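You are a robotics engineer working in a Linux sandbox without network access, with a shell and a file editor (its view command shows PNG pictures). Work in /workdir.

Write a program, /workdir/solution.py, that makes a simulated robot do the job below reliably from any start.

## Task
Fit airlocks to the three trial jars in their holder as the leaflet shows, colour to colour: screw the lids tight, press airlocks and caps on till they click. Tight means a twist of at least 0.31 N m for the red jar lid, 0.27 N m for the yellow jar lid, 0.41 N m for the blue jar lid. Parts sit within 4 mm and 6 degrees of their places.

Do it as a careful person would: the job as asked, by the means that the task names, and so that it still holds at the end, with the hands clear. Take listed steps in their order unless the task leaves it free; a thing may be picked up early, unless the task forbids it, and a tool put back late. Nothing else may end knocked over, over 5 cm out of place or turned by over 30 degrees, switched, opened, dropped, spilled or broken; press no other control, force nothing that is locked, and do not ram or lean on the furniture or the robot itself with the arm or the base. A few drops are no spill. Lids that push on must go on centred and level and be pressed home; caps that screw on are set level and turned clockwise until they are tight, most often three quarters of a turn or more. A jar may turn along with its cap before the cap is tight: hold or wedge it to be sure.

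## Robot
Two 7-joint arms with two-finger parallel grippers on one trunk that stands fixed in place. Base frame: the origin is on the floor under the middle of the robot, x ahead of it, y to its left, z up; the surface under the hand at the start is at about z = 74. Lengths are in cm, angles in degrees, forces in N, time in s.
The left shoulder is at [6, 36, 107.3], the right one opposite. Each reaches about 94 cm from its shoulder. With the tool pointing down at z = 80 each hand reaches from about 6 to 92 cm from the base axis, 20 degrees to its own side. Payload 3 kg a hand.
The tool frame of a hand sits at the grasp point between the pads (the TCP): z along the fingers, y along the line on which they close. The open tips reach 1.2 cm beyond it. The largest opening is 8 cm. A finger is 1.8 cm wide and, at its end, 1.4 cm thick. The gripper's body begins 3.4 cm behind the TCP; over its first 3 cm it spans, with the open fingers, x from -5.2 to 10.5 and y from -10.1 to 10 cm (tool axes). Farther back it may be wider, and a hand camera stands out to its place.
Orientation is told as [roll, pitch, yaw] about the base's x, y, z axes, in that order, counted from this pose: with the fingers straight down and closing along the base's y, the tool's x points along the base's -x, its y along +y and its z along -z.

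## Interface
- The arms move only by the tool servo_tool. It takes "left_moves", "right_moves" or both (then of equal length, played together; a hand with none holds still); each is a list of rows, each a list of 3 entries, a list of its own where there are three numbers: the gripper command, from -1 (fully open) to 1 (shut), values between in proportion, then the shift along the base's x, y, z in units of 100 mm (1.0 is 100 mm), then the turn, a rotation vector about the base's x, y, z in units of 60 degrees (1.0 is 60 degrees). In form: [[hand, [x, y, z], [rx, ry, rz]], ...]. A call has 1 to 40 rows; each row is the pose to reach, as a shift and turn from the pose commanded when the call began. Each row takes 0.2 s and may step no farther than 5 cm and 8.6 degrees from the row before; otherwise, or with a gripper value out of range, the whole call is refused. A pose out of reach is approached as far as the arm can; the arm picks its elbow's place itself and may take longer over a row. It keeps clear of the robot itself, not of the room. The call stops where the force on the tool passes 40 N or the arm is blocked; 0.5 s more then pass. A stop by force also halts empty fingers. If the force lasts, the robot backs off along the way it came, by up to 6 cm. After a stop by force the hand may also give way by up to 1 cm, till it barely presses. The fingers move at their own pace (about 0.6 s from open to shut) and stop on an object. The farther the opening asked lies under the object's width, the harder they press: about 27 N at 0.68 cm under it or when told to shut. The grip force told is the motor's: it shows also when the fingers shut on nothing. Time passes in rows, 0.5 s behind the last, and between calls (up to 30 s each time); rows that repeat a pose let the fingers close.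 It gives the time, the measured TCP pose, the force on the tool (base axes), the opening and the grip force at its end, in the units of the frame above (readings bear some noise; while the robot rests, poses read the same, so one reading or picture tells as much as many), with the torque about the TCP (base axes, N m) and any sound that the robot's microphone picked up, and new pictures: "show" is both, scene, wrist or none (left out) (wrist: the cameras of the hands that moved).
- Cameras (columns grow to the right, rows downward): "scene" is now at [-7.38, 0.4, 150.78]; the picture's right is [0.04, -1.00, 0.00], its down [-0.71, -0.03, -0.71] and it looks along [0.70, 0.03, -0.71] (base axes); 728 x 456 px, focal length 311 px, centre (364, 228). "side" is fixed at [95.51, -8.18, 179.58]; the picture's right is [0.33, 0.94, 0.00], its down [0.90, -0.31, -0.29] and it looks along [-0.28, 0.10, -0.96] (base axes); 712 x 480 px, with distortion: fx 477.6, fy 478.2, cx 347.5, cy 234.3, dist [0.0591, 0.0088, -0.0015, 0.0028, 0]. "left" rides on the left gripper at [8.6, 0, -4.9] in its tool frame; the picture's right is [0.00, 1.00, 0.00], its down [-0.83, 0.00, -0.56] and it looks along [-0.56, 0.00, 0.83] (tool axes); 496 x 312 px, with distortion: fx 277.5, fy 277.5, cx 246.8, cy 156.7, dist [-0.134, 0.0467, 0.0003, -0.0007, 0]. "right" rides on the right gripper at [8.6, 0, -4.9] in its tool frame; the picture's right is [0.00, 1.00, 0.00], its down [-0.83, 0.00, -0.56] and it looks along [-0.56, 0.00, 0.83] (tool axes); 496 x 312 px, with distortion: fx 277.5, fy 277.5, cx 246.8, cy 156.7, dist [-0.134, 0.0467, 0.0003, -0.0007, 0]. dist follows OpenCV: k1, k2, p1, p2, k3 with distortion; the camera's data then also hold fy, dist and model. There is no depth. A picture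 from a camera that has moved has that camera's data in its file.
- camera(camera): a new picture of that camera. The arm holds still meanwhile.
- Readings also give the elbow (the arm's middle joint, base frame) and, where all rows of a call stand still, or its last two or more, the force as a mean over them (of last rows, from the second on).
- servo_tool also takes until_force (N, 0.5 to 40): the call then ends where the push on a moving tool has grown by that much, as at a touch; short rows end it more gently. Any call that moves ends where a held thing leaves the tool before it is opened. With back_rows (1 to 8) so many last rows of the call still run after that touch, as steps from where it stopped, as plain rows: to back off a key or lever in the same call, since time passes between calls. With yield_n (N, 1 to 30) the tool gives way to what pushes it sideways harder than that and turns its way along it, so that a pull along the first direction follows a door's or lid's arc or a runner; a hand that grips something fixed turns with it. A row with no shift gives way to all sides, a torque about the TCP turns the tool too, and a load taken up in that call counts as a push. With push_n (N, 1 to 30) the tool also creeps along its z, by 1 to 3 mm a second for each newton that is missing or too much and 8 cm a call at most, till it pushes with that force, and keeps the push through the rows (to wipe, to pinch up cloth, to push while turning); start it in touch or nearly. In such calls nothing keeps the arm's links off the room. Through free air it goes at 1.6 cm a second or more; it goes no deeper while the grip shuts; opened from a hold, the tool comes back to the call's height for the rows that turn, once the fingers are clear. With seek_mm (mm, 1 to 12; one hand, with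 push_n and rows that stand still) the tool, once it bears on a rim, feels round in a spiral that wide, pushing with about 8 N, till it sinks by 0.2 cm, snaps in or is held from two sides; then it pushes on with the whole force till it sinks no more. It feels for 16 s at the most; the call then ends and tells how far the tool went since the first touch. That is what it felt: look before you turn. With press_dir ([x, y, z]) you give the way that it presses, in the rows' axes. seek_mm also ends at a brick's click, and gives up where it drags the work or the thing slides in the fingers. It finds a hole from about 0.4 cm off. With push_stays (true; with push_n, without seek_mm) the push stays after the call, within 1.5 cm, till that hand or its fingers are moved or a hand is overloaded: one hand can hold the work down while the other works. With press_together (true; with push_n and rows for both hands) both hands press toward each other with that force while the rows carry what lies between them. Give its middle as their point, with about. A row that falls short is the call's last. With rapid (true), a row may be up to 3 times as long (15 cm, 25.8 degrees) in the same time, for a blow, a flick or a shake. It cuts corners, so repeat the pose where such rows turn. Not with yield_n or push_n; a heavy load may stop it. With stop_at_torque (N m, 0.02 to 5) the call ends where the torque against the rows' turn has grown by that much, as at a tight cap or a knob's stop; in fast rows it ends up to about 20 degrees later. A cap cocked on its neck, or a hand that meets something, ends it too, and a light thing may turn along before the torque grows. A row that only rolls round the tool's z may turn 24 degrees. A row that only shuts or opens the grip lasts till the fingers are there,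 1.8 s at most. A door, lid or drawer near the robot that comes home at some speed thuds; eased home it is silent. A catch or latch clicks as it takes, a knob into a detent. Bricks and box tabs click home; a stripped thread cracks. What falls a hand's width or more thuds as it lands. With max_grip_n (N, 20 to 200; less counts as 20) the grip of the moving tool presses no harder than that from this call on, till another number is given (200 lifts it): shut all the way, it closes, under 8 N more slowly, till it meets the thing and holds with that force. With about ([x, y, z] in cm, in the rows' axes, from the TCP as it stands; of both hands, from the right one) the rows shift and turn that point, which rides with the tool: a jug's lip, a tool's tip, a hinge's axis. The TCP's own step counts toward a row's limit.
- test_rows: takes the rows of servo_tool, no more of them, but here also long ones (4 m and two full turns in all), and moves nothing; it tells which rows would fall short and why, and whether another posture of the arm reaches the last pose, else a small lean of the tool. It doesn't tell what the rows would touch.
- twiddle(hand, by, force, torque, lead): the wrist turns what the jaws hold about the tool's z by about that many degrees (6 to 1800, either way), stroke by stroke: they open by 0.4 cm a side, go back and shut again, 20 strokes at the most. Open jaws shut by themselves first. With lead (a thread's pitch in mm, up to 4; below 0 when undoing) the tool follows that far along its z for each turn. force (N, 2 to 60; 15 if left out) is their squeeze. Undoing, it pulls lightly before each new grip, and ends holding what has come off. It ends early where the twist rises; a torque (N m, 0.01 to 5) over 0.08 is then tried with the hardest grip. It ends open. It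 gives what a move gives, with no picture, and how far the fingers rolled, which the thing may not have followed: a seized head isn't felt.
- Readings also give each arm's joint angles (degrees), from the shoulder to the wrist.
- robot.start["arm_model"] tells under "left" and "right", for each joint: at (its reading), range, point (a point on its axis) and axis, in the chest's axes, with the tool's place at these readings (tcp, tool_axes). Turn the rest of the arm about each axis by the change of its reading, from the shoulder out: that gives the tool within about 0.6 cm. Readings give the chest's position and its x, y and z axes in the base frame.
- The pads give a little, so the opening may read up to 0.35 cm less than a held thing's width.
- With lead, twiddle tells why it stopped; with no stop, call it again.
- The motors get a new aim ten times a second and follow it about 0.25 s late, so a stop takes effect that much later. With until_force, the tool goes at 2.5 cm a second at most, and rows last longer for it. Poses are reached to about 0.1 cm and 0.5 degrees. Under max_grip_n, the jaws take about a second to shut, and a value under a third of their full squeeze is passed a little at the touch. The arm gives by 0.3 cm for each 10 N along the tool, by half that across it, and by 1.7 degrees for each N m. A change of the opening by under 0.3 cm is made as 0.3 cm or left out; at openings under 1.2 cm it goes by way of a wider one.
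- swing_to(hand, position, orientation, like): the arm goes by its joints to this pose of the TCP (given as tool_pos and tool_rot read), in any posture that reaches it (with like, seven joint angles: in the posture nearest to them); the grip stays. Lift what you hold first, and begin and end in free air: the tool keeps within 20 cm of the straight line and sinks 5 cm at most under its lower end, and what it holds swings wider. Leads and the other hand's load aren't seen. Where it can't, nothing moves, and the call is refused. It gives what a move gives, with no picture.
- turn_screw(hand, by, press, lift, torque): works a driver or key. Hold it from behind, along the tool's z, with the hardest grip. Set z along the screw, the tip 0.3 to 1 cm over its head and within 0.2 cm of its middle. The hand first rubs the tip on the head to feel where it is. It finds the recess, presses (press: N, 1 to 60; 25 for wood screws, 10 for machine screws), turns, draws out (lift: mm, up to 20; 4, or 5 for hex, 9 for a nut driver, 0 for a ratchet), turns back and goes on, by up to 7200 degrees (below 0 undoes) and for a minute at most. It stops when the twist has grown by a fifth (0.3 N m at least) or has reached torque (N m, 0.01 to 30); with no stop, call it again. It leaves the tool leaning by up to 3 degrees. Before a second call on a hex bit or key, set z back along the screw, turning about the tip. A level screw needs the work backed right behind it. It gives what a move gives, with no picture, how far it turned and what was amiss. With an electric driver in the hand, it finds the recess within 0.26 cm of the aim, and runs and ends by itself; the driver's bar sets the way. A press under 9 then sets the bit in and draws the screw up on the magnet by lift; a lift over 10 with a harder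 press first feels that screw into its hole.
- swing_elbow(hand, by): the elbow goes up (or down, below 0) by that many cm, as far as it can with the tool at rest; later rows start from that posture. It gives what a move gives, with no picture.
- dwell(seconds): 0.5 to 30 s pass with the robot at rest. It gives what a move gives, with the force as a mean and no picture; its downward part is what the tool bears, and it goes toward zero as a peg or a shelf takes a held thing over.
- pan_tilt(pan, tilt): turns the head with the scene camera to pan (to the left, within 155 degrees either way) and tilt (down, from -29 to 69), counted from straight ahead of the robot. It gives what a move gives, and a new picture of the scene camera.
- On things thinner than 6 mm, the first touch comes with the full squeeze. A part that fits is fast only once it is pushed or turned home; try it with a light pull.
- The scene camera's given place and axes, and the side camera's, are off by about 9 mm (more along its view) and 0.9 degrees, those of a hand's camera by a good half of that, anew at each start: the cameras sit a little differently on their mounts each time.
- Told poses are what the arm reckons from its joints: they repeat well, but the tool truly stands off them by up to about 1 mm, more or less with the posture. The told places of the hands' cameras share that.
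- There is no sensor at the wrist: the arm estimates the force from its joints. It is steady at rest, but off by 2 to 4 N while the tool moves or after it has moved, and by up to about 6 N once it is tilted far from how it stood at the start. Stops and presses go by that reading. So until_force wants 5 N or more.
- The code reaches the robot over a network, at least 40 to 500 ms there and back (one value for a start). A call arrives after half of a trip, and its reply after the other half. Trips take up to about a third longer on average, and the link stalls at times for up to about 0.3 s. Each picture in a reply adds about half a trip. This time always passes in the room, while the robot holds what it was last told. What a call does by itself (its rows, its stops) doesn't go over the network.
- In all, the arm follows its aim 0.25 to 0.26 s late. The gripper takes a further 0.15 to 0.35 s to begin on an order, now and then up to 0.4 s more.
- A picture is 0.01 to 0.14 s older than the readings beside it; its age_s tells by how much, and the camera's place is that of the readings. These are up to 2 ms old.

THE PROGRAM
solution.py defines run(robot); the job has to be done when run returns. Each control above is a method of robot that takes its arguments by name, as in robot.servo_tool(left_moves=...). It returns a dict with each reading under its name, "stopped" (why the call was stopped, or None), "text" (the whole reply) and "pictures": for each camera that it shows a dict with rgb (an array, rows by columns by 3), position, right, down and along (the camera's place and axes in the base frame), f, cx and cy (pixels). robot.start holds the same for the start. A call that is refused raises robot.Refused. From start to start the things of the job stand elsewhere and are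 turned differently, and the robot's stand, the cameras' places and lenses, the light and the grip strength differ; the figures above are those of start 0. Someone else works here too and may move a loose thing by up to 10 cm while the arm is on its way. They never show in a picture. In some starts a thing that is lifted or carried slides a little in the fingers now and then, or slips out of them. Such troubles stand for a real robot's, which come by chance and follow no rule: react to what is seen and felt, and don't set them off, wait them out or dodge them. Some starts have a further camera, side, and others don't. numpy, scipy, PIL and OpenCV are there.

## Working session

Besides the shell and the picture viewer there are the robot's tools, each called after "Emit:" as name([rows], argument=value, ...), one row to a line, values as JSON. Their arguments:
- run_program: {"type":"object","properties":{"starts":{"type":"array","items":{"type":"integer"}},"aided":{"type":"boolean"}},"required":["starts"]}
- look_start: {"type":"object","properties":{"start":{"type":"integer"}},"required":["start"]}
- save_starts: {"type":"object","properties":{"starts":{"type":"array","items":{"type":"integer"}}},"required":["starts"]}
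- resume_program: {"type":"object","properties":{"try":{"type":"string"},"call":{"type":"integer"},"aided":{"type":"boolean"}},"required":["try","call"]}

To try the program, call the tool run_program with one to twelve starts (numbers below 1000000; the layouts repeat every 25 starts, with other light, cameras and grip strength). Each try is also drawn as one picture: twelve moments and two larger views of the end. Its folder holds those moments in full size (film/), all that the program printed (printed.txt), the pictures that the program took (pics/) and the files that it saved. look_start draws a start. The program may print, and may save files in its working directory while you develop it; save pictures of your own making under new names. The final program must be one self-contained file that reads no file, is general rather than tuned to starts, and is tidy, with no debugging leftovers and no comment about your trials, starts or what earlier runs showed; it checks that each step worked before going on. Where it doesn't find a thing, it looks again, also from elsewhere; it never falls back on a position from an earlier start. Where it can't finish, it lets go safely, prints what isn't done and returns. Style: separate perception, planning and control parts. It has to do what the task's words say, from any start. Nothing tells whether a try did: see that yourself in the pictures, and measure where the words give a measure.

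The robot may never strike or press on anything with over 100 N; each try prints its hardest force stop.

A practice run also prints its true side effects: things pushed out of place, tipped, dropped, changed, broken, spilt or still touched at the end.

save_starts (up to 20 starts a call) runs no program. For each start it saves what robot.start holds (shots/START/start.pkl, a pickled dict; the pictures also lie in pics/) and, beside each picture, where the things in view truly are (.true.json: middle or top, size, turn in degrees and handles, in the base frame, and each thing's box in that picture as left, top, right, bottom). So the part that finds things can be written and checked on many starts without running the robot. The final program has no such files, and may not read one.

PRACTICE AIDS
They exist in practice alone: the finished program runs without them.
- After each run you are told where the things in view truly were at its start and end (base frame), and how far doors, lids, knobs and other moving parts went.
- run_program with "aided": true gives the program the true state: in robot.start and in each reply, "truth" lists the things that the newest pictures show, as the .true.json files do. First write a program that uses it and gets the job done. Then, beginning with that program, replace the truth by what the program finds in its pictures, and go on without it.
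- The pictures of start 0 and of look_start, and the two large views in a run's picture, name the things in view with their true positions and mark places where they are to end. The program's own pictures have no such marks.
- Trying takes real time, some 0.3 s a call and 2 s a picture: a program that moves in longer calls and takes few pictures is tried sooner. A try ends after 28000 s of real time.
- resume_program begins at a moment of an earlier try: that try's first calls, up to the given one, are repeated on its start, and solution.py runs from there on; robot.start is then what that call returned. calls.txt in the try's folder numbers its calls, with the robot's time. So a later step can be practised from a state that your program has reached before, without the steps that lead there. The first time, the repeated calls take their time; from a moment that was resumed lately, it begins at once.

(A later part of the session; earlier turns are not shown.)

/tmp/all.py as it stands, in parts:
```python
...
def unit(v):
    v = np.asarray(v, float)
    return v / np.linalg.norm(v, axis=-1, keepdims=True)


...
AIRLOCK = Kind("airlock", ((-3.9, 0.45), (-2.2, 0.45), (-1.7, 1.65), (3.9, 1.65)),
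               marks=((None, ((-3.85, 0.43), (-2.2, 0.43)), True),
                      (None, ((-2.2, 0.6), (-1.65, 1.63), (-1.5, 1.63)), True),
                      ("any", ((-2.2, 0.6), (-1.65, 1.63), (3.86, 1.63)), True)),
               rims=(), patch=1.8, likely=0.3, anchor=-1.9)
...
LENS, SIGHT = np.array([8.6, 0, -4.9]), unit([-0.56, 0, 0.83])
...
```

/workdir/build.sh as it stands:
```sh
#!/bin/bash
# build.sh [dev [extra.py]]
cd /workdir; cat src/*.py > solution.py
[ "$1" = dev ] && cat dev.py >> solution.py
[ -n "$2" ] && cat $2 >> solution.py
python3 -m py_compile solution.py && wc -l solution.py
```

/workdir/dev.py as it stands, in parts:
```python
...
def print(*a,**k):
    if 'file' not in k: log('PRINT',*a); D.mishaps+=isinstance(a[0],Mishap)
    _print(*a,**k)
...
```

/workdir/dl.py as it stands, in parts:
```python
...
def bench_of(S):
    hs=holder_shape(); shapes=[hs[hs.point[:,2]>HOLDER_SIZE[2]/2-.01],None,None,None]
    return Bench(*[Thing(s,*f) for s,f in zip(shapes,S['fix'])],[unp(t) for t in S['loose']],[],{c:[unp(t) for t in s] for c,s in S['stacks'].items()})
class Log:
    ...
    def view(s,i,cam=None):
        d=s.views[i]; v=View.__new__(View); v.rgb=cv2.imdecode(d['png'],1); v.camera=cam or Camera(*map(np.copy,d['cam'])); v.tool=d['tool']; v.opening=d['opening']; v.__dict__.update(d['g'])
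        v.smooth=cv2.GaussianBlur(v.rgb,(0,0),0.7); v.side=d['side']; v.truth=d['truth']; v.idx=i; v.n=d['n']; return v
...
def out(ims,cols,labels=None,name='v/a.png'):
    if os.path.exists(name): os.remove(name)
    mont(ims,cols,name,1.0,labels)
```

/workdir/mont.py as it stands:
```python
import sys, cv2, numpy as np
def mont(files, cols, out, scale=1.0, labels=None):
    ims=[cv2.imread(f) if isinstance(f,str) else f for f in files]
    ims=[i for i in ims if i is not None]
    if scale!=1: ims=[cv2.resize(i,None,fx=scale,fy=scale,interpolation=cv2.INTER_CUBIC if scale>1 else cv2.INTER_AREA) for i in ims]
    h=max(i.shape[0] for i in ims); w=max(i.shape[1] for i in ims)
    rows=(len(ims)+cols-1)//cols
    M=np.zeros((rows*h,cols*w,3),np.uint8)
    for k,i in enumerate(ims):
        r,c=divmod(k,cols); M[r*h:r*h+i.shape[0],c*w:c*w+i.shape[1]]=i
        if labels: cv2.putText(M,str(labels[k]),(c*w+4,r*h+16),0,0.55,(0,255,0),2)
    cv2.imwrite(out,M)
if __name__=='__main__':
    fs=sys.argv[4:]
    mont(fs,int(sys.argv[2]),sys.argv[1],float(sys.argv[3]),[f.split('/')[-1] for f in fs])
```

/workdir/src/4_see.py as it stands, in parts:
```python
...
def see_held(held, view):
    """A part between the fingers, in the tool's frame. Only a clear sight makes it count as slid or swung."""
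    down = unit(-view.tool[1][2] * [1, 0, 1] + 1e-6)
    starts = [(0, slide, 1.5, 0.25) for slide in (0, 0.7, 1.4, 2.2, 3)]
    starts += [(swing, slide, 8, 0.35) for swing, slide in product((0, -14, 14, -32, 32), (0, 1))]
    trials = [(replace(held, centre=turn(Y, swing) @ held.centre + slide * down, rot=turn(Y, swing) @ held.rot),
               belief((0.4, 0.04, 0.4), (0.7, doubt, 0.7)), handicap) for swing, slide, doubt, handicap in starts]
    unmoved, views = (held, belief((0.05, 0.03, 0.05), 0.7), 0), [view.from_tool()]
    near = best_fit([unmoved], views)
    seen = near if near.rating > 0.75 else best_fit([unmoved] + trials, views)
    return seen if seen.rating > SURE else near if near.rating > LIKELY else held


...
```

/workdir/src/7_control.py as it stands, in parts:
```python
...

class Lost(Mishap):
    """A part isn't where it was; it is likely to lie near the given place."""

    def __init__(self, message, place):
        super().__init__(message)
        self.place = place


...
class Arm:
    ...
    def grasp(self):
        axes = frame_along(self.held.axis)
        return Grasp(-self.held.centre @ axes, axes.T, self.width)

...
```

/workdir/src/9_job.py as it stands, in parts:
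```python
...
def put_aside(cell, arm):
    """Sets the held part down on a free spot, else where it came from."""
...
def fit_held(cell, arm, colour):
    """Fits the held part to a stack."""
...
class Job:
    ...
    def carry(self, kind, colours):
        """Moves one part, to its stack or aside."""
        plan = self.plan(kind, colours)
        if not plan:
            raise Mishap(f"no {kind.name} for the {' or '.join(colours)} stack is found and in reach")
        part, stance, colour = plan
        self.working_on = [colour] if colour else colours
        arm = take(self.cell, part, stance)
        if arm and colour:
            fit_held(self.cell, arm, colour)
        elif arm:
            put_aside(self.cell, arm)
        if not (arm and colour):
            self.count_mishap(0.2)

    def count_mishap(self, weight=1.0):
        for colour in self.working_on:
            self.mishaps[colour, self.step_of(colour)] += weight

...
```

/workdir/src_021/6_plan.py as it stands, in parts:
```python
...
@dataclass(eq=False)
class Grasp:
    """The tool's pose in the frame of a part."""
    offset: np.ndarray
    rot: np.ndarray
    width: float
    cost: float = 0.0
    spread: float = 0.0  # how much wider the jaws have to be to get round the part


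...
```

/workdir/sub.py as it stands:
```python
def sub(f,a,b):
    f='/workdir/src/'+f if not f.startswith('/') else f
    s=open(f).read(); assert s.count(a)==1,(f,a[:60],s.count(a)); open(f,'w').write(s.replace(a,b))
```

```bash
cd /workdir && grep -v "feel\|way\| tw " runs/022_start150/dev.txt | sed -n 18,75p | cut -c1-200; cat t20.py
```

```text
      white float r0.64 at [ 84.03 -11.29  75.05] t90.0 ERR[ 0.03  0.01 -0.05] t90
[43 99s w168]  rest v18 white float r0.91 at [ 76.65 -30.63  75.05] t90.0 ERR[-0.05 -0.03 -0.05] t90 moved [ 0.03 -0.05 -0.  ] 1
[43 99s w168]  hollow v18 end-1 0.31 std 0.16 d14
[47 105s w175]  rest v19 white float r0.65 at [ 84.07 -11.3   75.05] t90.0 ERR[ 0.07 -0.   -0.05] t90 moved [ 0.04 -0.01 -0.  ] 1
[47 105s w175]  hollow v19 end-1 0.41 std 0.14 d14
[47 105s w182] PLAN 6.4s red cap -> None right cost 0.48 open 5.5 w3.9 off [0.  0.  0.8] slant 0 lean 0
[52 118s w196]  rest v20 red cap r0.91 at [75.7  -9.34 75.6 ] t0.0 ERR[-0.   -0.04 -0.  ] t0 moved [ 0.01 -0.02 -0.  ] 0
[55 123s w200]   shut 3.76/3.90 F44.7
[57 124s w204]  held v21 red cap r0.81 at [75.69 -9.34 78.57] t0.3 ERR[-0.01 -0.04 -0.03] t0 moved [-0.01 -0.01  0.01] 0.2 w3.76
[63 139s w232] PLAN 1.1s white float -> None right cost 2.35 open 3.7 w2.1 off [0.7 0.  0.8] slant 100 lean 10
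[68 151s w242]  rest v22 white float r0.77 at [ 84.05 -11.31  75.05] t90.0 ERR[ 0.05 -0.01 -0.05] t90 moved [-0.02 -0.01 -0.  ] 0
[68 151s w242]  hollow v22 end-1 0.55 std 0.33 d13
[71 155s w246]   shut 1.98/2.10 F45.1
[73 157s w249]  held v23 white float r0.65 at [ 84.11 -11.29  77.99] t90.1 ERR[ 0.01  0.01 -0.01] t90 moved [ 0.01 -0.02  0.03] 0.3 w1.98
[79 171s w276] PLAN 0.6s red jar -> red left cost 0.10 open 7.2 w5.6 off [0.  0.  2.8] slant 0 lean 0
[85 184s w290]  rest v24 red jar r0.72 at [73.84 16.58 80.4 ] t0.0 ERR[0.04 0.28 0.  ] t0 moved [-0.02  0.18  0.  ] 0
[88 189s w298]   shut 5.45/5.60 F45.4
[93 199s w317]  held v25 red jar r0.82 at [64.62 15.52 86.53] t0.7 ERR[-0.08  0.12  0.03] t0 moved [-0.02 -0.05 -0.04] 0.7 w5.45
[93 199s w317]  base v25 red/0 r0.90 [64.02  6.2 ] moved [0.01 0.16] ERR[0.02 0.2 ]
[98 207s w332]  fitted v26+0 red jar r0.70 at [64.61 15.76 81.41] t0.1 ERR[-0.09  0.16  0.01] t0 moved [-0.09  0.07  0.  ]
[98 207s w332]  base v26 red/1 r0.70 [64.61 15.76] moved [-0.09  0.07] ERR[-0.09  0.16]
[98 207s w332] PLAN 0.4s blue jar -> blue left cost 0.10 open 7.2 w5.6 off [0.  0.  2.8] slant 0 lean 0
[103 217s w344]  rest v27 blue jar r0.72 at [77.57 26.23 80.4 ] t0.0 ERR[0.07 0.23 0.  ] t0 moved [0.02 0.11 0.  ] 0
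[106 222s w351]   shut 5.55/5.60 F44.8
[111 228s w361]  held v28 blue jar r0.83 at [64.64 -3.24 86.52] t0.8 ERR[0.14 0.06 0.02] t0 moved [ 0.03 -0.01 -0.02] 0.8 w5.55
[111 228s w361]  base v28 blue/0 r0.88 [64.    6.16] moved [-0.02 -0.04] ERR[0.   0.16]
[117 236s w376]  fitted v29+0 blue jar r0.64 at [64.83 -3.54 81.41] t0.1 ERR[0.13 0.06 0.01] t0 moved [ 0.11 -0.19  0.  ]
[117 236s w376]  base v29 blue/1 r0.64 [64.83 -3.54] moved [ 0.12 -0.2 ] ERR[0.13 0.06]
[117 236s w389] PLAN 12.7s yellow jar -> None left cost 2.11 open 7.2 w5.6 off [ 0.3  0.  -4.2] slant 110 lean 21
[122 257s w407]  rest v30 yellow jar r0.92 at [90.6  33.59 76.79] t90.0 ERR[0.   0.29 0.09] t90 moved [ 0.01  0.08 -0.  ] 0
[125 262s w412]   shut 5.51/5.60 F45.1
[127 264s w416]  held v31 yellow jar r0.84 at [90.63 33.61 79.72] t90.7 ERR[0.03 0.21 0.02] t90 moved [ 0.04 -0.    0.06] 0.8 w5.51
[133 279s w441] PLAN 0.3s yellow jar -> yellow left cost 1.42 open 7.2 w5.6 off [0.  0.  2.8] slant 75 lean 15
[138 285s w448]  rest v32 yellow jar r0.73 at [ 49.15 -12.93  76.8 ] t90.0 ERR[0.15 0.17 0.  ] t90 moved [ 0.07 -0.01  0.  ] 0
[141 290s w453]   shut 5.53/5.60 F44.7
[146 301s w472]  held v33 yellow jar r0.87 at [64.27  6.19 86.16] t10.1 ERR[-0.33  0.09 -0.24] t1 moved [-0.45 -0.03 -0.35] 10.2 w5.53
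[148 303s w477]  held v34 yellow jar r0.74 at [64.67  6.21 86.53] t0.1 ERR[-0.33  0.11 -0.27] t10 moved [ 0.   -0.01  0.01] 0.1 w5.53
[172 331s w532]  held v35 yellow jar r0.87 at [64.68  6.17 86.49] t0.3 ERR[-0.32  0.07 -0.31] t11 moved [-0.04 -0.01 -0.02] 0.3 w5.53
[191 354s w570] PRINT the yellow jar doesn't go into its seat
[193 356s w573]  held v36 yellow jar r0.75 at [64.68  6.17 89.52] t0.1 ERR[-0.32  0.17 -0.28] t11 moved [-0.01  0.    0.01] 0.1 w5.53
[243 442s w687]  fitted v37+17 red jar r0.63 at [64.76 15.64 81.4 ] t0.1 ERR[0.06 0.04 0.  ] t0 moved [0.13 0.02 0.  ]
[243 442s w687]  review red lid r0.19 at [64.17 15.6  86.6 ] t0.0 ERR[ -4.33 -22.3   10.7 ] t0
[243 442s w688]  review yellow jar r0.30 at [64.26  6.35 82.74] t9.0 ERR[15.96 19.55  5.94] t90
[243 442s w688]  fitted v37+17 blue jar r0.64 at [64.74 -3.6  81.4 ] t0.2 ERR[ 0.04 -0.    0.  ] t0 moved [-0.1   0.08  0.  ]
[243 442s w688]  review blue lid r0.23 at [64.73 -3.76 86.16] t18.2 ERR[  9.13 -38.36  10.36] t21
[243 442s w707] find_parts 19s v37..54 13/13 
      blue cap r0.88 at [50.53 -2.88 74.6 ] t0.0 ERR[ 0.03  0.02 -0.  ] t0 
      red cap r0.81 at [ 49.04 -21.98  74.6 ] t0.0 ERR[ 0.04  0.02 -0.  ] t0 
      yellow cap r0.78 at [ 62.8  -12.42  75.6 ] t0.0 ERR[-0.   -0.02 -0.  ] t0 
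      red lid r0.83 at [68.41 38.01 75.94] t0.0 ERR[-0.09  0.11  0.04] t0 
      blue lid r0.80 at [55.56 34.7  75.74] t20.8 ERR[-0.04  0.1  -0.06] t21 
      yellow lid r0.78 at [68.45 26.15 75.95] t0.0 ERR[-0.05  0.15  0.05] t0 
      yellow jar r0.81 at [ 48.29 -13.23  76.8 ] t90.0 ERR[-0.01 -0.03  0.  ] t90 
      yellow airlock r0.58 at [ 94.16 -26.45  75.65] t90.0 ERR[-0.04 -0.05 -0.05] t90 
      red airlock r0.50 at [ 78.13 -19.11  79.3 ] t0.0 ERR[ 0.13 -0.11  0.  ] t0 
      blue airlock r0.45 at [83.11  5.13 76.16] t60.8 ERR[ 0.11  0.03 -0.14] t61 
      white float r0.80 at [ 72.08 -22.73  76.65] t0.0 ERR[-0.02 -0.03  0.05] t0 
      white float r0.75 at [ 63.09 -21.74  76.05] t90.0 ERR[-0.01 -0.04  0.05] t90 
from dl import *
# replay rest/held fits with the present code
import time
rows={'rest':[],'held':[]}
for d in sorted(glob.glob(f'runs/{sys.argv[1]}_*')):
    L=Log(d[5:]); prev=None
    for tag,a,b,i in L.recs:
        first=prev=='rest'; prev=tag
        if tag=='fitted' or (tag=='held' and not first): continue
        v=L.view(i); p=unp(a); old=unp(b); t0=time.time()
        if tag=='rest':
            B=bench_of([S for S in L.states if S['n']<=v.n][-1] if any(S['n']<=v.n for S in L.states) else L.states[0]); B.loose=[q for q in B.loose if not(q.kind is p.kind and np.linalg.norm(q.centre-p.centre)<2)]
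            w=unconfused(B,p,v); sh=w.shows(p.hull()).mean(); new=see_resting(p,w) if sh>=.35 else p
        else: new=see_held(p,v).in_world(*v.tool); old=old.in_world(*v.tool); sh=1
        t=tru(v,new)
        if not t: continue
        e=[(np.linalg.norm(q.centre-t['centre']),abs(min(angle_between(q.axis,UP),180-angle_between(q.axis,UP))-min(t['tilt'],180-t['tilt']))) for q in(old,new)]
        rows[tag].append((*e[0],*e[1],time.time()-t0))
        if e[1][0]>.3 or e[1][1]>3 or (tag=='rest' and (not new.seen or sh<.5)): print(d[-3:],tag,i,p,f'sh{sh:.2f} old r{old.rating:.2f} {e[0][0]:.2f} {e[0][1]:.0f} new r{new.rating:.2f} {e[1][0]:.2f} {e[1][1]:.0f}')
for k,r in rows.items(): print(k,len(r),np.percentile(r,[50,75,90],axis=0))
```

```bash
cd /workdir && export OMP_NUM_THREADS=1 OPENBLAS_NUM_THREADS=1 && cat t27.py; grep -n "red airlock\|PRINT" runs/022_start124/dev.txt | cut -c1-190 | head -30; python3 t27.py 022_start124 red airlock
```

```text
from dl import *
import time
run,colour,kind=sys.argv[1],sys.argv[2],KINDS[sys.argv[3]]
L=Log(run); S=L.states[int(sys.argv[4]) if len(sys.argv)>4 else -1]; B=bench_of(S)
start=pickle.load(open(f'shots/{int(run.split("start")[1])%25}/start.pkl','rb')); M={s:Kinematics(start,s) for s in SIDES}
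print([(str(p),p.centre,p.axis) for p in B.loose],'mat',B.mat.centre,'leaflet',B.leaflet.centre)
part=[p for p in B.loose if p.kind is kind and p.colour==colour][0]; room=Room(B,[p for p in B.parts if p is not part])
for name,G in(('fit',fitting_grasps(kind)),('move',moving_grasps(kind))):
    st=from_above(part,G); ro=with_room(room,st) if st else []; re={s:within_reach(s,M[s],room,ro) if ro else [] for s in M}
    print(name,len(st),len(ro),{s:len(r) for s,r in re.items()})
    if st and not ro:
        P,R=stack(st[:6],'position','rot'); print(P,room.hand_room(P,R,np.full(len(P),5.)),room.height(placed(finger_points(np.full(len(P),5.)),P,R)))
15:      red airlock r0.66 at [ 80.67 -39.65  75.65] t90.0 ERR[-0.03  0.15  0.05] t90 
29:[55 108s w187] PRINT the red cap slipped out of the right hand
150:[279 491s w941] PLAN 0.3s red airlock -> red right cost 0.69 open 4.0 w3.3 off [0.6 0.  2.4] slant 50 lean 40
151:[284 501s w954]  rest v52 red airlock r0.72 at [ 80.7  -39.73  75.65] t90.0 ERR[-0.    0.07  0.05] t90 moved [ 0.02 -0.08 -0.  ] 0
156:[289 508s w965] PRINT the red airlock slipped out of the right hand
158:      red airlock r0.67 at [ 98.32 -40.42  75.73] t95.1 ERR[-0.08  0.18  0.03] t90
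180:[336 590s w1096] PRINT no airlock for the red stack is found and in reach
183:[378 656s w1187]  review red airlock r0.25 at [59.67  0.34 90.3 ] t19.3 ERR[-38.73  40.94  14.6 ] t90
192:      red airlock r0.64 at [ 98.44 -40.47  75.65] t90.0 ERR[ 0.04  0.13 -0.05] t90 
199:[380 668s w1209] PRINT no airlock for the red stack is found and in reach
202:[420 731s w1307]  review red airlock r0.24 at [59.89  0.33 90.31] t19.1 ERR[-38.51  40.93  14.61] t90
211:      red airlock r0.70 at [ 98.26 -40.47  75.77] t93.9 ERR[-0.14  0.13  0.07] t90 
218:[422 743s w1331] PRINT no airlock for the red stack is found and in reach
221:[461 807s w1444]  review red airlock r0.19 at [60.43  0.5  89.6 ] t0.0 ERR[-37.97  41.1   13.9 ] t90
230:      red airlock r0.65 at [ 98.22 -40.52  75.84] t94.5 ERR[-0.18  0.08  0.14] t90 
237:[463 820s w1477] PRINT no airlock for the red stack is found and in reach
240:[503 884s w1600]  review red airlock r0.24 at [59.73  0.41 90.19] t20.8 ERR[-38.67  41.01  14.49] t90
249:      red airlock r0.64 at [ 98.44 -40.46  75.65] t90.0 ERR[ 0.04  0.14 -0.05] t90 
256:[505 895s w1620] PRINT no airlock for the red stack is found and in reach
257:[505 895s w1620] PRINT DEV CAP [3, 4, 4]
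[('red cap', array([45.12,  9.86, 74.6 ]), array([-0.,  0.,  1.])), ('yellow cap', array([ 44.87, -20.37,  74.6 ]), array([-0.,  0.,  1.])), ('blue cap', array([ 58.91, -32.1 ,  75.6 ]), array([ 0., -0.,  1.])), ('red airlock', array([ 98.44, -40.46,  75.65]), array([-0.13,  0.99, -0.  ])), ('white float', array([75.97, -9.95, 76.65]), array([-0., -0.,  1.])), ('white float', array([ 64.8 , -35.27,  76.65]), array([0., 0., 1.])), ('white float', array([ 78.8 , -31.14,  75.05]), array([ 1.  ,  0.06, -0.  ]))] mat [63.98 -8.93 74.5 ] leaflet [88.55 -8.49 87.05]
fit 133 0 {'left': 0, 'right': 0}
[[ 98.13 -38.08  75.65]
 [ 98.13 -38.08  76.25]
 [ 98.2  -38.07  76.25]
 [ 98.05 -38.09  76.25]
 [ 98.13 -38.08  75.65]
 [ 98.13 -38.08  75.65]] [-1.19 -0.59 -0.81 -0.81 -0.09  -inf] [ 0.27  0.87  0.34  0.34  0.19 -0.33]
move 2870 4 {'left': 0, 'right': 0}
```

```bash
cd /workdir && export OMP_NUM_THREADS=1 OPENBLAS_NUM_THREADS=1 && cat tr.py | head -20; python3 - <<'E'
from dl import *
L=Log('020_start11'); B=bench_of(L.states[0])
print(B.holder.centre,B.leaflet.centre,[(str(p),p.centre,p.axis) for p in B.loose if p.kind is AIRLOCK])
import json
T=L.views[0]['truth']
for v in L.views:
    for t in v['truth'] or []:
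        if 'leaflet' in t['name'] or t['name']=='yellow airlock': print({k:t[k] for k in t if k!='box'})
    if v['n']>10: break
print(len(L.views))
P=np.array([94,0,75.6])
ims=[L.view(i).rgb[:,:,::-1] for i in (6,7,15,16)]
import PIL.Image as I
for f in glob.glob('shots/11/pics/*side.png'): ims.append(cv2.resize(cv2.imread(f),(496,312)))
ims+= [L.view(i).rgb[:,:,::-1] for i in range(18,min(22,len(L.views)))]
out(ims,3)
E
```

```text
import json,os
def truth(i):
    T={}
    for c in ['side','scene','left','right']:
        f=f'shots/{i}/pics/000_{c}.true.json'
        if os.path.exists(f):
            for t in json.load(open(f))['things']:
                T[(t['name'],tuple(t['centre']))]=t
    return [T[k] for k in sorted(T)]
[58.95 -3.98 76.8 ] [86.84 -5.98 87.05] []
{'name': 'yellow airlock', 'centre': [94.0, -23.5, 76.0], 'size': [3.3, 3.3, 7.8], 'yaw': -68.0, 'tilt': 90, 'foot_top_z': [73.6, 78.3], 'n': 5}
{'name': 'yellow airlock', 'centre': [94.0, -23.5, 76.0], 'size': [3.3, 3.3, 7.8], 'yaw': -68.0, 'tilt': 90, 'foot_top_z': [73.6, 78.3], 'n': 7}
{'name': 'yellow airlock', 'centre': [94.0, -23.5, 76.0], 'size': [3.3, 3.3, 7.8], 'yaw': -68.0, 'tilt': 90, 'foot_top_z': [73.6, 78.3], 'n': 9}
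{'name': 'yellow airlock', 'centre': [94.0, -23.5, 76.0], 'size': [3.3, 3.3, 7.8], 'yaw': -68.0, 'tilt': 90, 'foot_top_z': [73.6, 78.3], 'n': 11}
23
```

View /workdir/v/a.png

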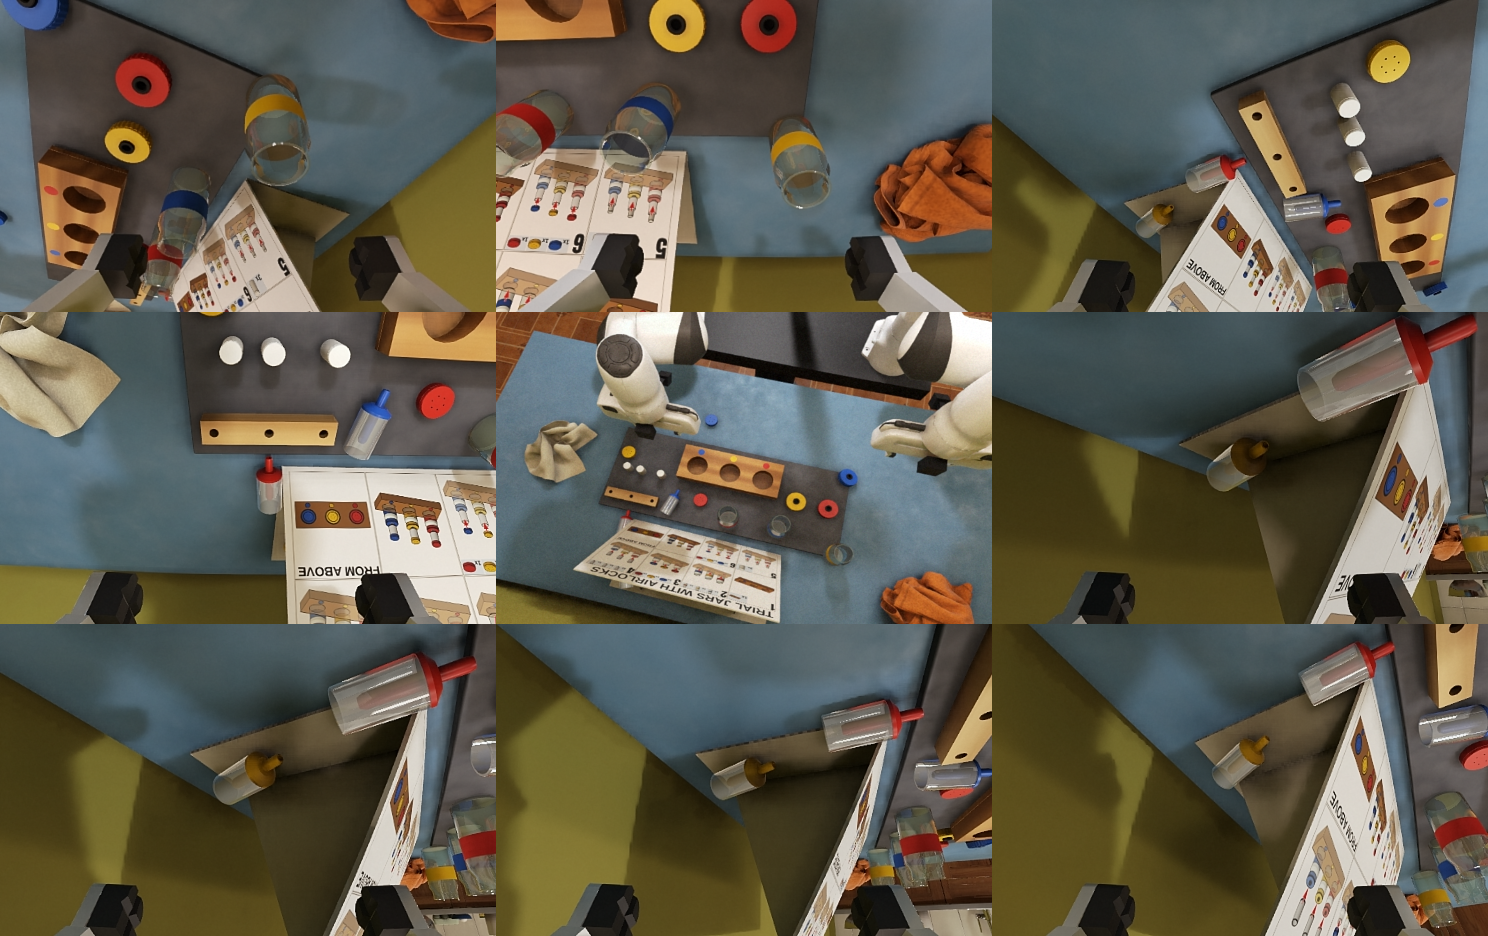

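```bash
cd /workdir && export OMP_NUM_THREADS=1 OPENBLAS_NUM_THREADS=1 && cat sub.py && python3 - <<'E'
from sub import sub
sub('4_see.py','''    starts += [(swing, slide, 8, 0.35) for swing, slide in product((0, -14, 14, -32, 32), (0, 1))]
''','''    if abs(held.axis @ unit(held.centre - LENS)) < 0.85:  # seen end on, a swing can't be told
        starts += [(swing, slide, 8, 0.35) for swing, slide in product((0, -14, 14, -32, 32), (0, 1))]
''')
sub('9_job.py','''        if arm and colour:
            fit_held(self.cell, arm, colour)
        elif arm:
            put_aside(self.cell, arm)
        if not (arm and colour):
            self.count_mishap(0.2)
''','''        if arm and colour:
            stance.grasp.cost += 0.4  # so that another one is tried if this one fails
            fit_held(self.cell, arm, colour)
            stance.grasp.cost -= 0.4
            return
        if arm:
            put_aside(self.cell, arm)
        self.count_mishap(0.2)
''')
sub('7_control.py','''class Lost(Mishap):
    """A part isn't where it was; it is likely to lie near the given place."""
''','''class Lost(Mishap):
    """A part isn't where it was; it is likely to lie near the given place."""
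''')
E
sed -i 's/^class Grasp:/class Grasp:/' src/6_plan.py; grep -n "dataclass" -A1 src/6_plan.py; python3 t20.py 022 | tail -30
```

```text
def sub(f,a,b):
    f='/workdir/src/'+f if not f.startswith('/') else f
    s=open(f).read(); assert s.count(a)==1,(f,a[:60],s.count(a)); open(f,'w').write(s.replace(a,b))
12:@dataclass(eq=False)
13-class Grasp:
--
89:@dataclass
90-class Stance:
116 rest 26 blue jar sh1.00 old r0.09 10.10 0 new r0.09 10.10 0
116 held 50 blue airlock sh1.00 old r0.66 0.03 3 new r0.66 0.03 3
118 held 45 yellow airlock sh1.00 old r0.69 0.24 4 new r0.69 0.24 4
118 rest 66 white float sh1.00 old r0.29 2.03 0 new r0.29 2.03 0
121 rest 18 red cap sh1.00 old r0.11 1.06 0 new r0.11 1.06 0
122 held 19 red jar sh1.00 old r0.63 0.32 2 new r0.63 0.32 2
140 rest 32 blue lid sh1.00 old r0.91 0.34 0 new r0.91 0.34 0
150 rest 30 yellow jar sh0.60 old r0.92 0.30 0 new r0.92 0.30 0
150 rest 107 yellow jar sh0.95 old r0.47 1.83 0 new r0.47 1.83 0
150 rest 137 blue airlock sh1.00 old r0.49 0.76 13 new r0.49 0.76 13
150 rest 138 blue airlock sh1.00 old r0.43 0.67 13 new r0.43 0.67 13
150 held 139 blue airlock sh1.00 old r0.35 0.54 13 new r0.35 0.54 13
150 rest 140 blue lid sh1.00 old r0.66 0.39 0 new r0.66 0.39 0
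150 held 141 blue lid sh1.00 old r0.86 0.38 0 new r0.86 0.38 0
150 rest 150 blue airlock sh1.00 old r0.12 7.82 0 new r0.12 7.82 0
rest 190 [[0.09 0.01 0.09 0.01 0.06]
 [0.13 0.01 0.13 0.01 0.07]
 [0.21 0.02 0.21 0.02 0.08]]
held 162 [[0.09 0.48 0.09 0.48 0.04]
 [0.13 0.65 0.13 0.62 0.16]
 [0.18 0.9  0.18 0.85 0.18]]
```

```bash
cd /workdir && grep -n "blue airlock\|PRINT" runs/022_start150/dev.txt | cut -c1-200 | head -40; grep -n "rest v107" -B3 -A8 runs/022_start150/dev.txt | cut -c1-200
```

```text
16:      blue airlock r0.40 at [83.12  5.14 76.1 ] t60.6 ERR[ 0.12  0.04 -0.2 ] t61 
81:[191 354s w570] PRINT the yellow jar doesn't go into its seat
101:      blue airlock r0.45 at [83.11  5.13 76.16] t60.8 ERR[ 0.11  0.03 -0.14] t61 
130:[308 556s w902] PRINT the yellow jar doesn't go into its seat
150:      blue airlock r0.44 at [83.12  5.09 76.18] t59.9 ERR[ 0.02 -0.01 -0.12] t61 
178:[426 759s w1263] PRINT the yellow jar doesn't go into its seat
197:      blue airlock r0.43 at [83.24  5.02 76.07] t60.9 ERR[ 0.14  0.02 -0.23] t61 
208:[486 884s w1507] PRINT the yellow jar isn't where it was
231:[553 979s w1703] PRINT the yellow jar doesn't go into its seat
250:      blue airlock r0.51 at [84.36  3.25 75.65] t90.0 ERR[ 0.36  0.05 -0.35] t77 
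259:[610 1100s w1907] PLAN 13.4s blue airlock -> None left cost 3.09 open 7.7 w6.1 off [1.8  0.   0.85] slant 90 lean 23
261:[616 1127s w1932]  rest v137 blue airlock r0.49 at [84.65  3.04 75.65] t90.0 ERR[ 0.65 -0.16 -0.35] t77 moved [ 0.29 -0.21  0.  ] 12
262:[616 1127s w1941] PLAN 8.2s blue airlock -> None left cost 3.17 open 7.7 w6.1 off [1.8  0.   0.85] slant 90 lean 23
263:[619 1138s w1951]  rest v138 blue airlock r0.43 at [84.57  3.19 75.65] t90.0 ERR[ 0.57 -0.01 -0.35] t77 moved [-0.08  0.15  0.  ] 2
266:[624 1144s w1961]  held v139 blue airlock r0.35 at [84.61  3.14 78.72] t89.9 ERR[ 0.51 -0.06 -0.18] t77 moved [-0.06  0.01 -0.07] 0.1 w6.17
267:[628 1154s w1978]   feel 6 short 0.51 [48.23 24.18 77.22] F [-0.5 -1.7 -2. ] blue airlock r0.35 at [49.02 25.05 75.66] t89.8 ERR[ 0.02  0.05 -0.54] t61
321:[725 1320s w2305] PLAN 0.3s blue airlock -> blue right cost 0.42 open 4.9 w3.3 off [0. 0. 1.] slant 50 lean 40
322:[732 1332s w2318]  rest v150 blue airlock r0.12 at [48.92 25.08 75.65] t90.0 ERR[-0.08 -7.82 -0.05] t90 moved [-0.1   0.03  0.  ] 3
323:[732 1332s w2318] PRINT the blue airlock isn't where it was
325:      blue airlock r0.67 at [48.93 32.84 75.65] t90.0 ERR[-0.07 -0.06 -0.05] t90
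326:[743 1350s w2341] PLAN 0.3s blue airlock -> blue left cost 1.04 open 4.9 w3.3 off [0.  0.  2.4] slant 60 lean 30
328:[749 1364s w2356]  rest v155 blue airlock r0.79 at [48.94 33.18 75.65] t90.0 ERR[-0.06  0.28 -0.05] t90 moved [ 0.01  0.34 -0.  ] 0
333:[762 1385s w2400]  held v156 blue airlock r0.59 at [64.91 -3.66 94.04] t0.3 ERR[0.11 0.24 0.14] t0 moved [-0.05 -0.03 -0.05] 0.5 w3.14
334:[764 1389s w2408]   feel 7 short 0.70 [65.   -3.67 92.26] F [1.3 1.8 1. ] blue airlock r0.59 at [65.   -3.64 90.  ] t0.4 ERR[0.1  0.16 0.2 ] t0
336:[765 1393s w2419]   feel 22 short 1.44 [65.02 -3.65 92.1 ] F [ 1.2  2.  -0.1] blue airlock r0.59 at [65.02 -3.6  89.84] t0.9 ERR[0.12 0.2  0.14] t0
337:[768 1396s w2423]  fitted v157+0 blue airlock r0.47 at [65.04 -3.44 89.62] t0.1 ERR[0.04 0.26 0.02] t0 moved [0.11 0.27 0.02]
404:[901 1627s w2801] PRINT red stack: done
405:[901 1627s w2801] PRINT yellow stack: not done: jar, lid, lid's tightening, airlock, float, cap
406:[901 1627s w2801] PRINT blue stack: done
204-[480 867s w1482]  hollow v106 end-1 0.32 std 0.16 d14
205-[480 867s w1486] PLAN 4.5s yellow jar -> yellow left cost 1.43 open 7.2 w5.6 off [0.  0.  2.8] slant 75 lean 15
206-[482 877s w1497]  way 0.0s free 3.0 n2
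207:[486 884s w1507]  rest v107 yellow jar r0.47 at [ 44.73 -13.16  76.8 ] t90.0 ERR[1.83 0.14 0.  ] t90 moved [-3.96 -0.07  0.  ] 0
208-[486 884s w1507] PRINT the yellow jar isn't where it was
209-[496 904s w1535] find_parts 0s v108..111 1/1 
210-      yellow jar r0.64 at [ 42.89 -13.16  76.8 ] t90.0 ERR[-0.01  0.14 -0.  ] t90
211-[496 904s w1535] PLAN 0.2s yellow jar -> yellow left cost 1.44 open 7.2 w5.6 off [0.  0.  2.8] slant 75 lean 17
212-[500 911s w1547]  rest v112 yellow jar r0.72 at [ 43.06 -13.16  76.8 ] t90.0 ERR[0.16 0.14 0.  ] t90 moved [0.17 0.   0.  ] 0
213-[502 914s w1551]   feel 10 short 0.09 [ 40.21 -13.17  76.74] F [-3.1 -0.9  0.8] None
214-[503 916s w1553]   shut 5.53/5.60 F45.3
215-[508 927s w1578]  held v113 yellow jar r0.86 at [64.18  6.07 86.28] t9.9 ERR[-0.42  0.17 -0.12] t1 moved [-0.36 -0.03 -0.45] 9.8 w5.53
```

```bash
cd /workdir && ./build.sh dev && rm -rf src_023 && cp -r src src_023
```

```text
2203 solution.py
```

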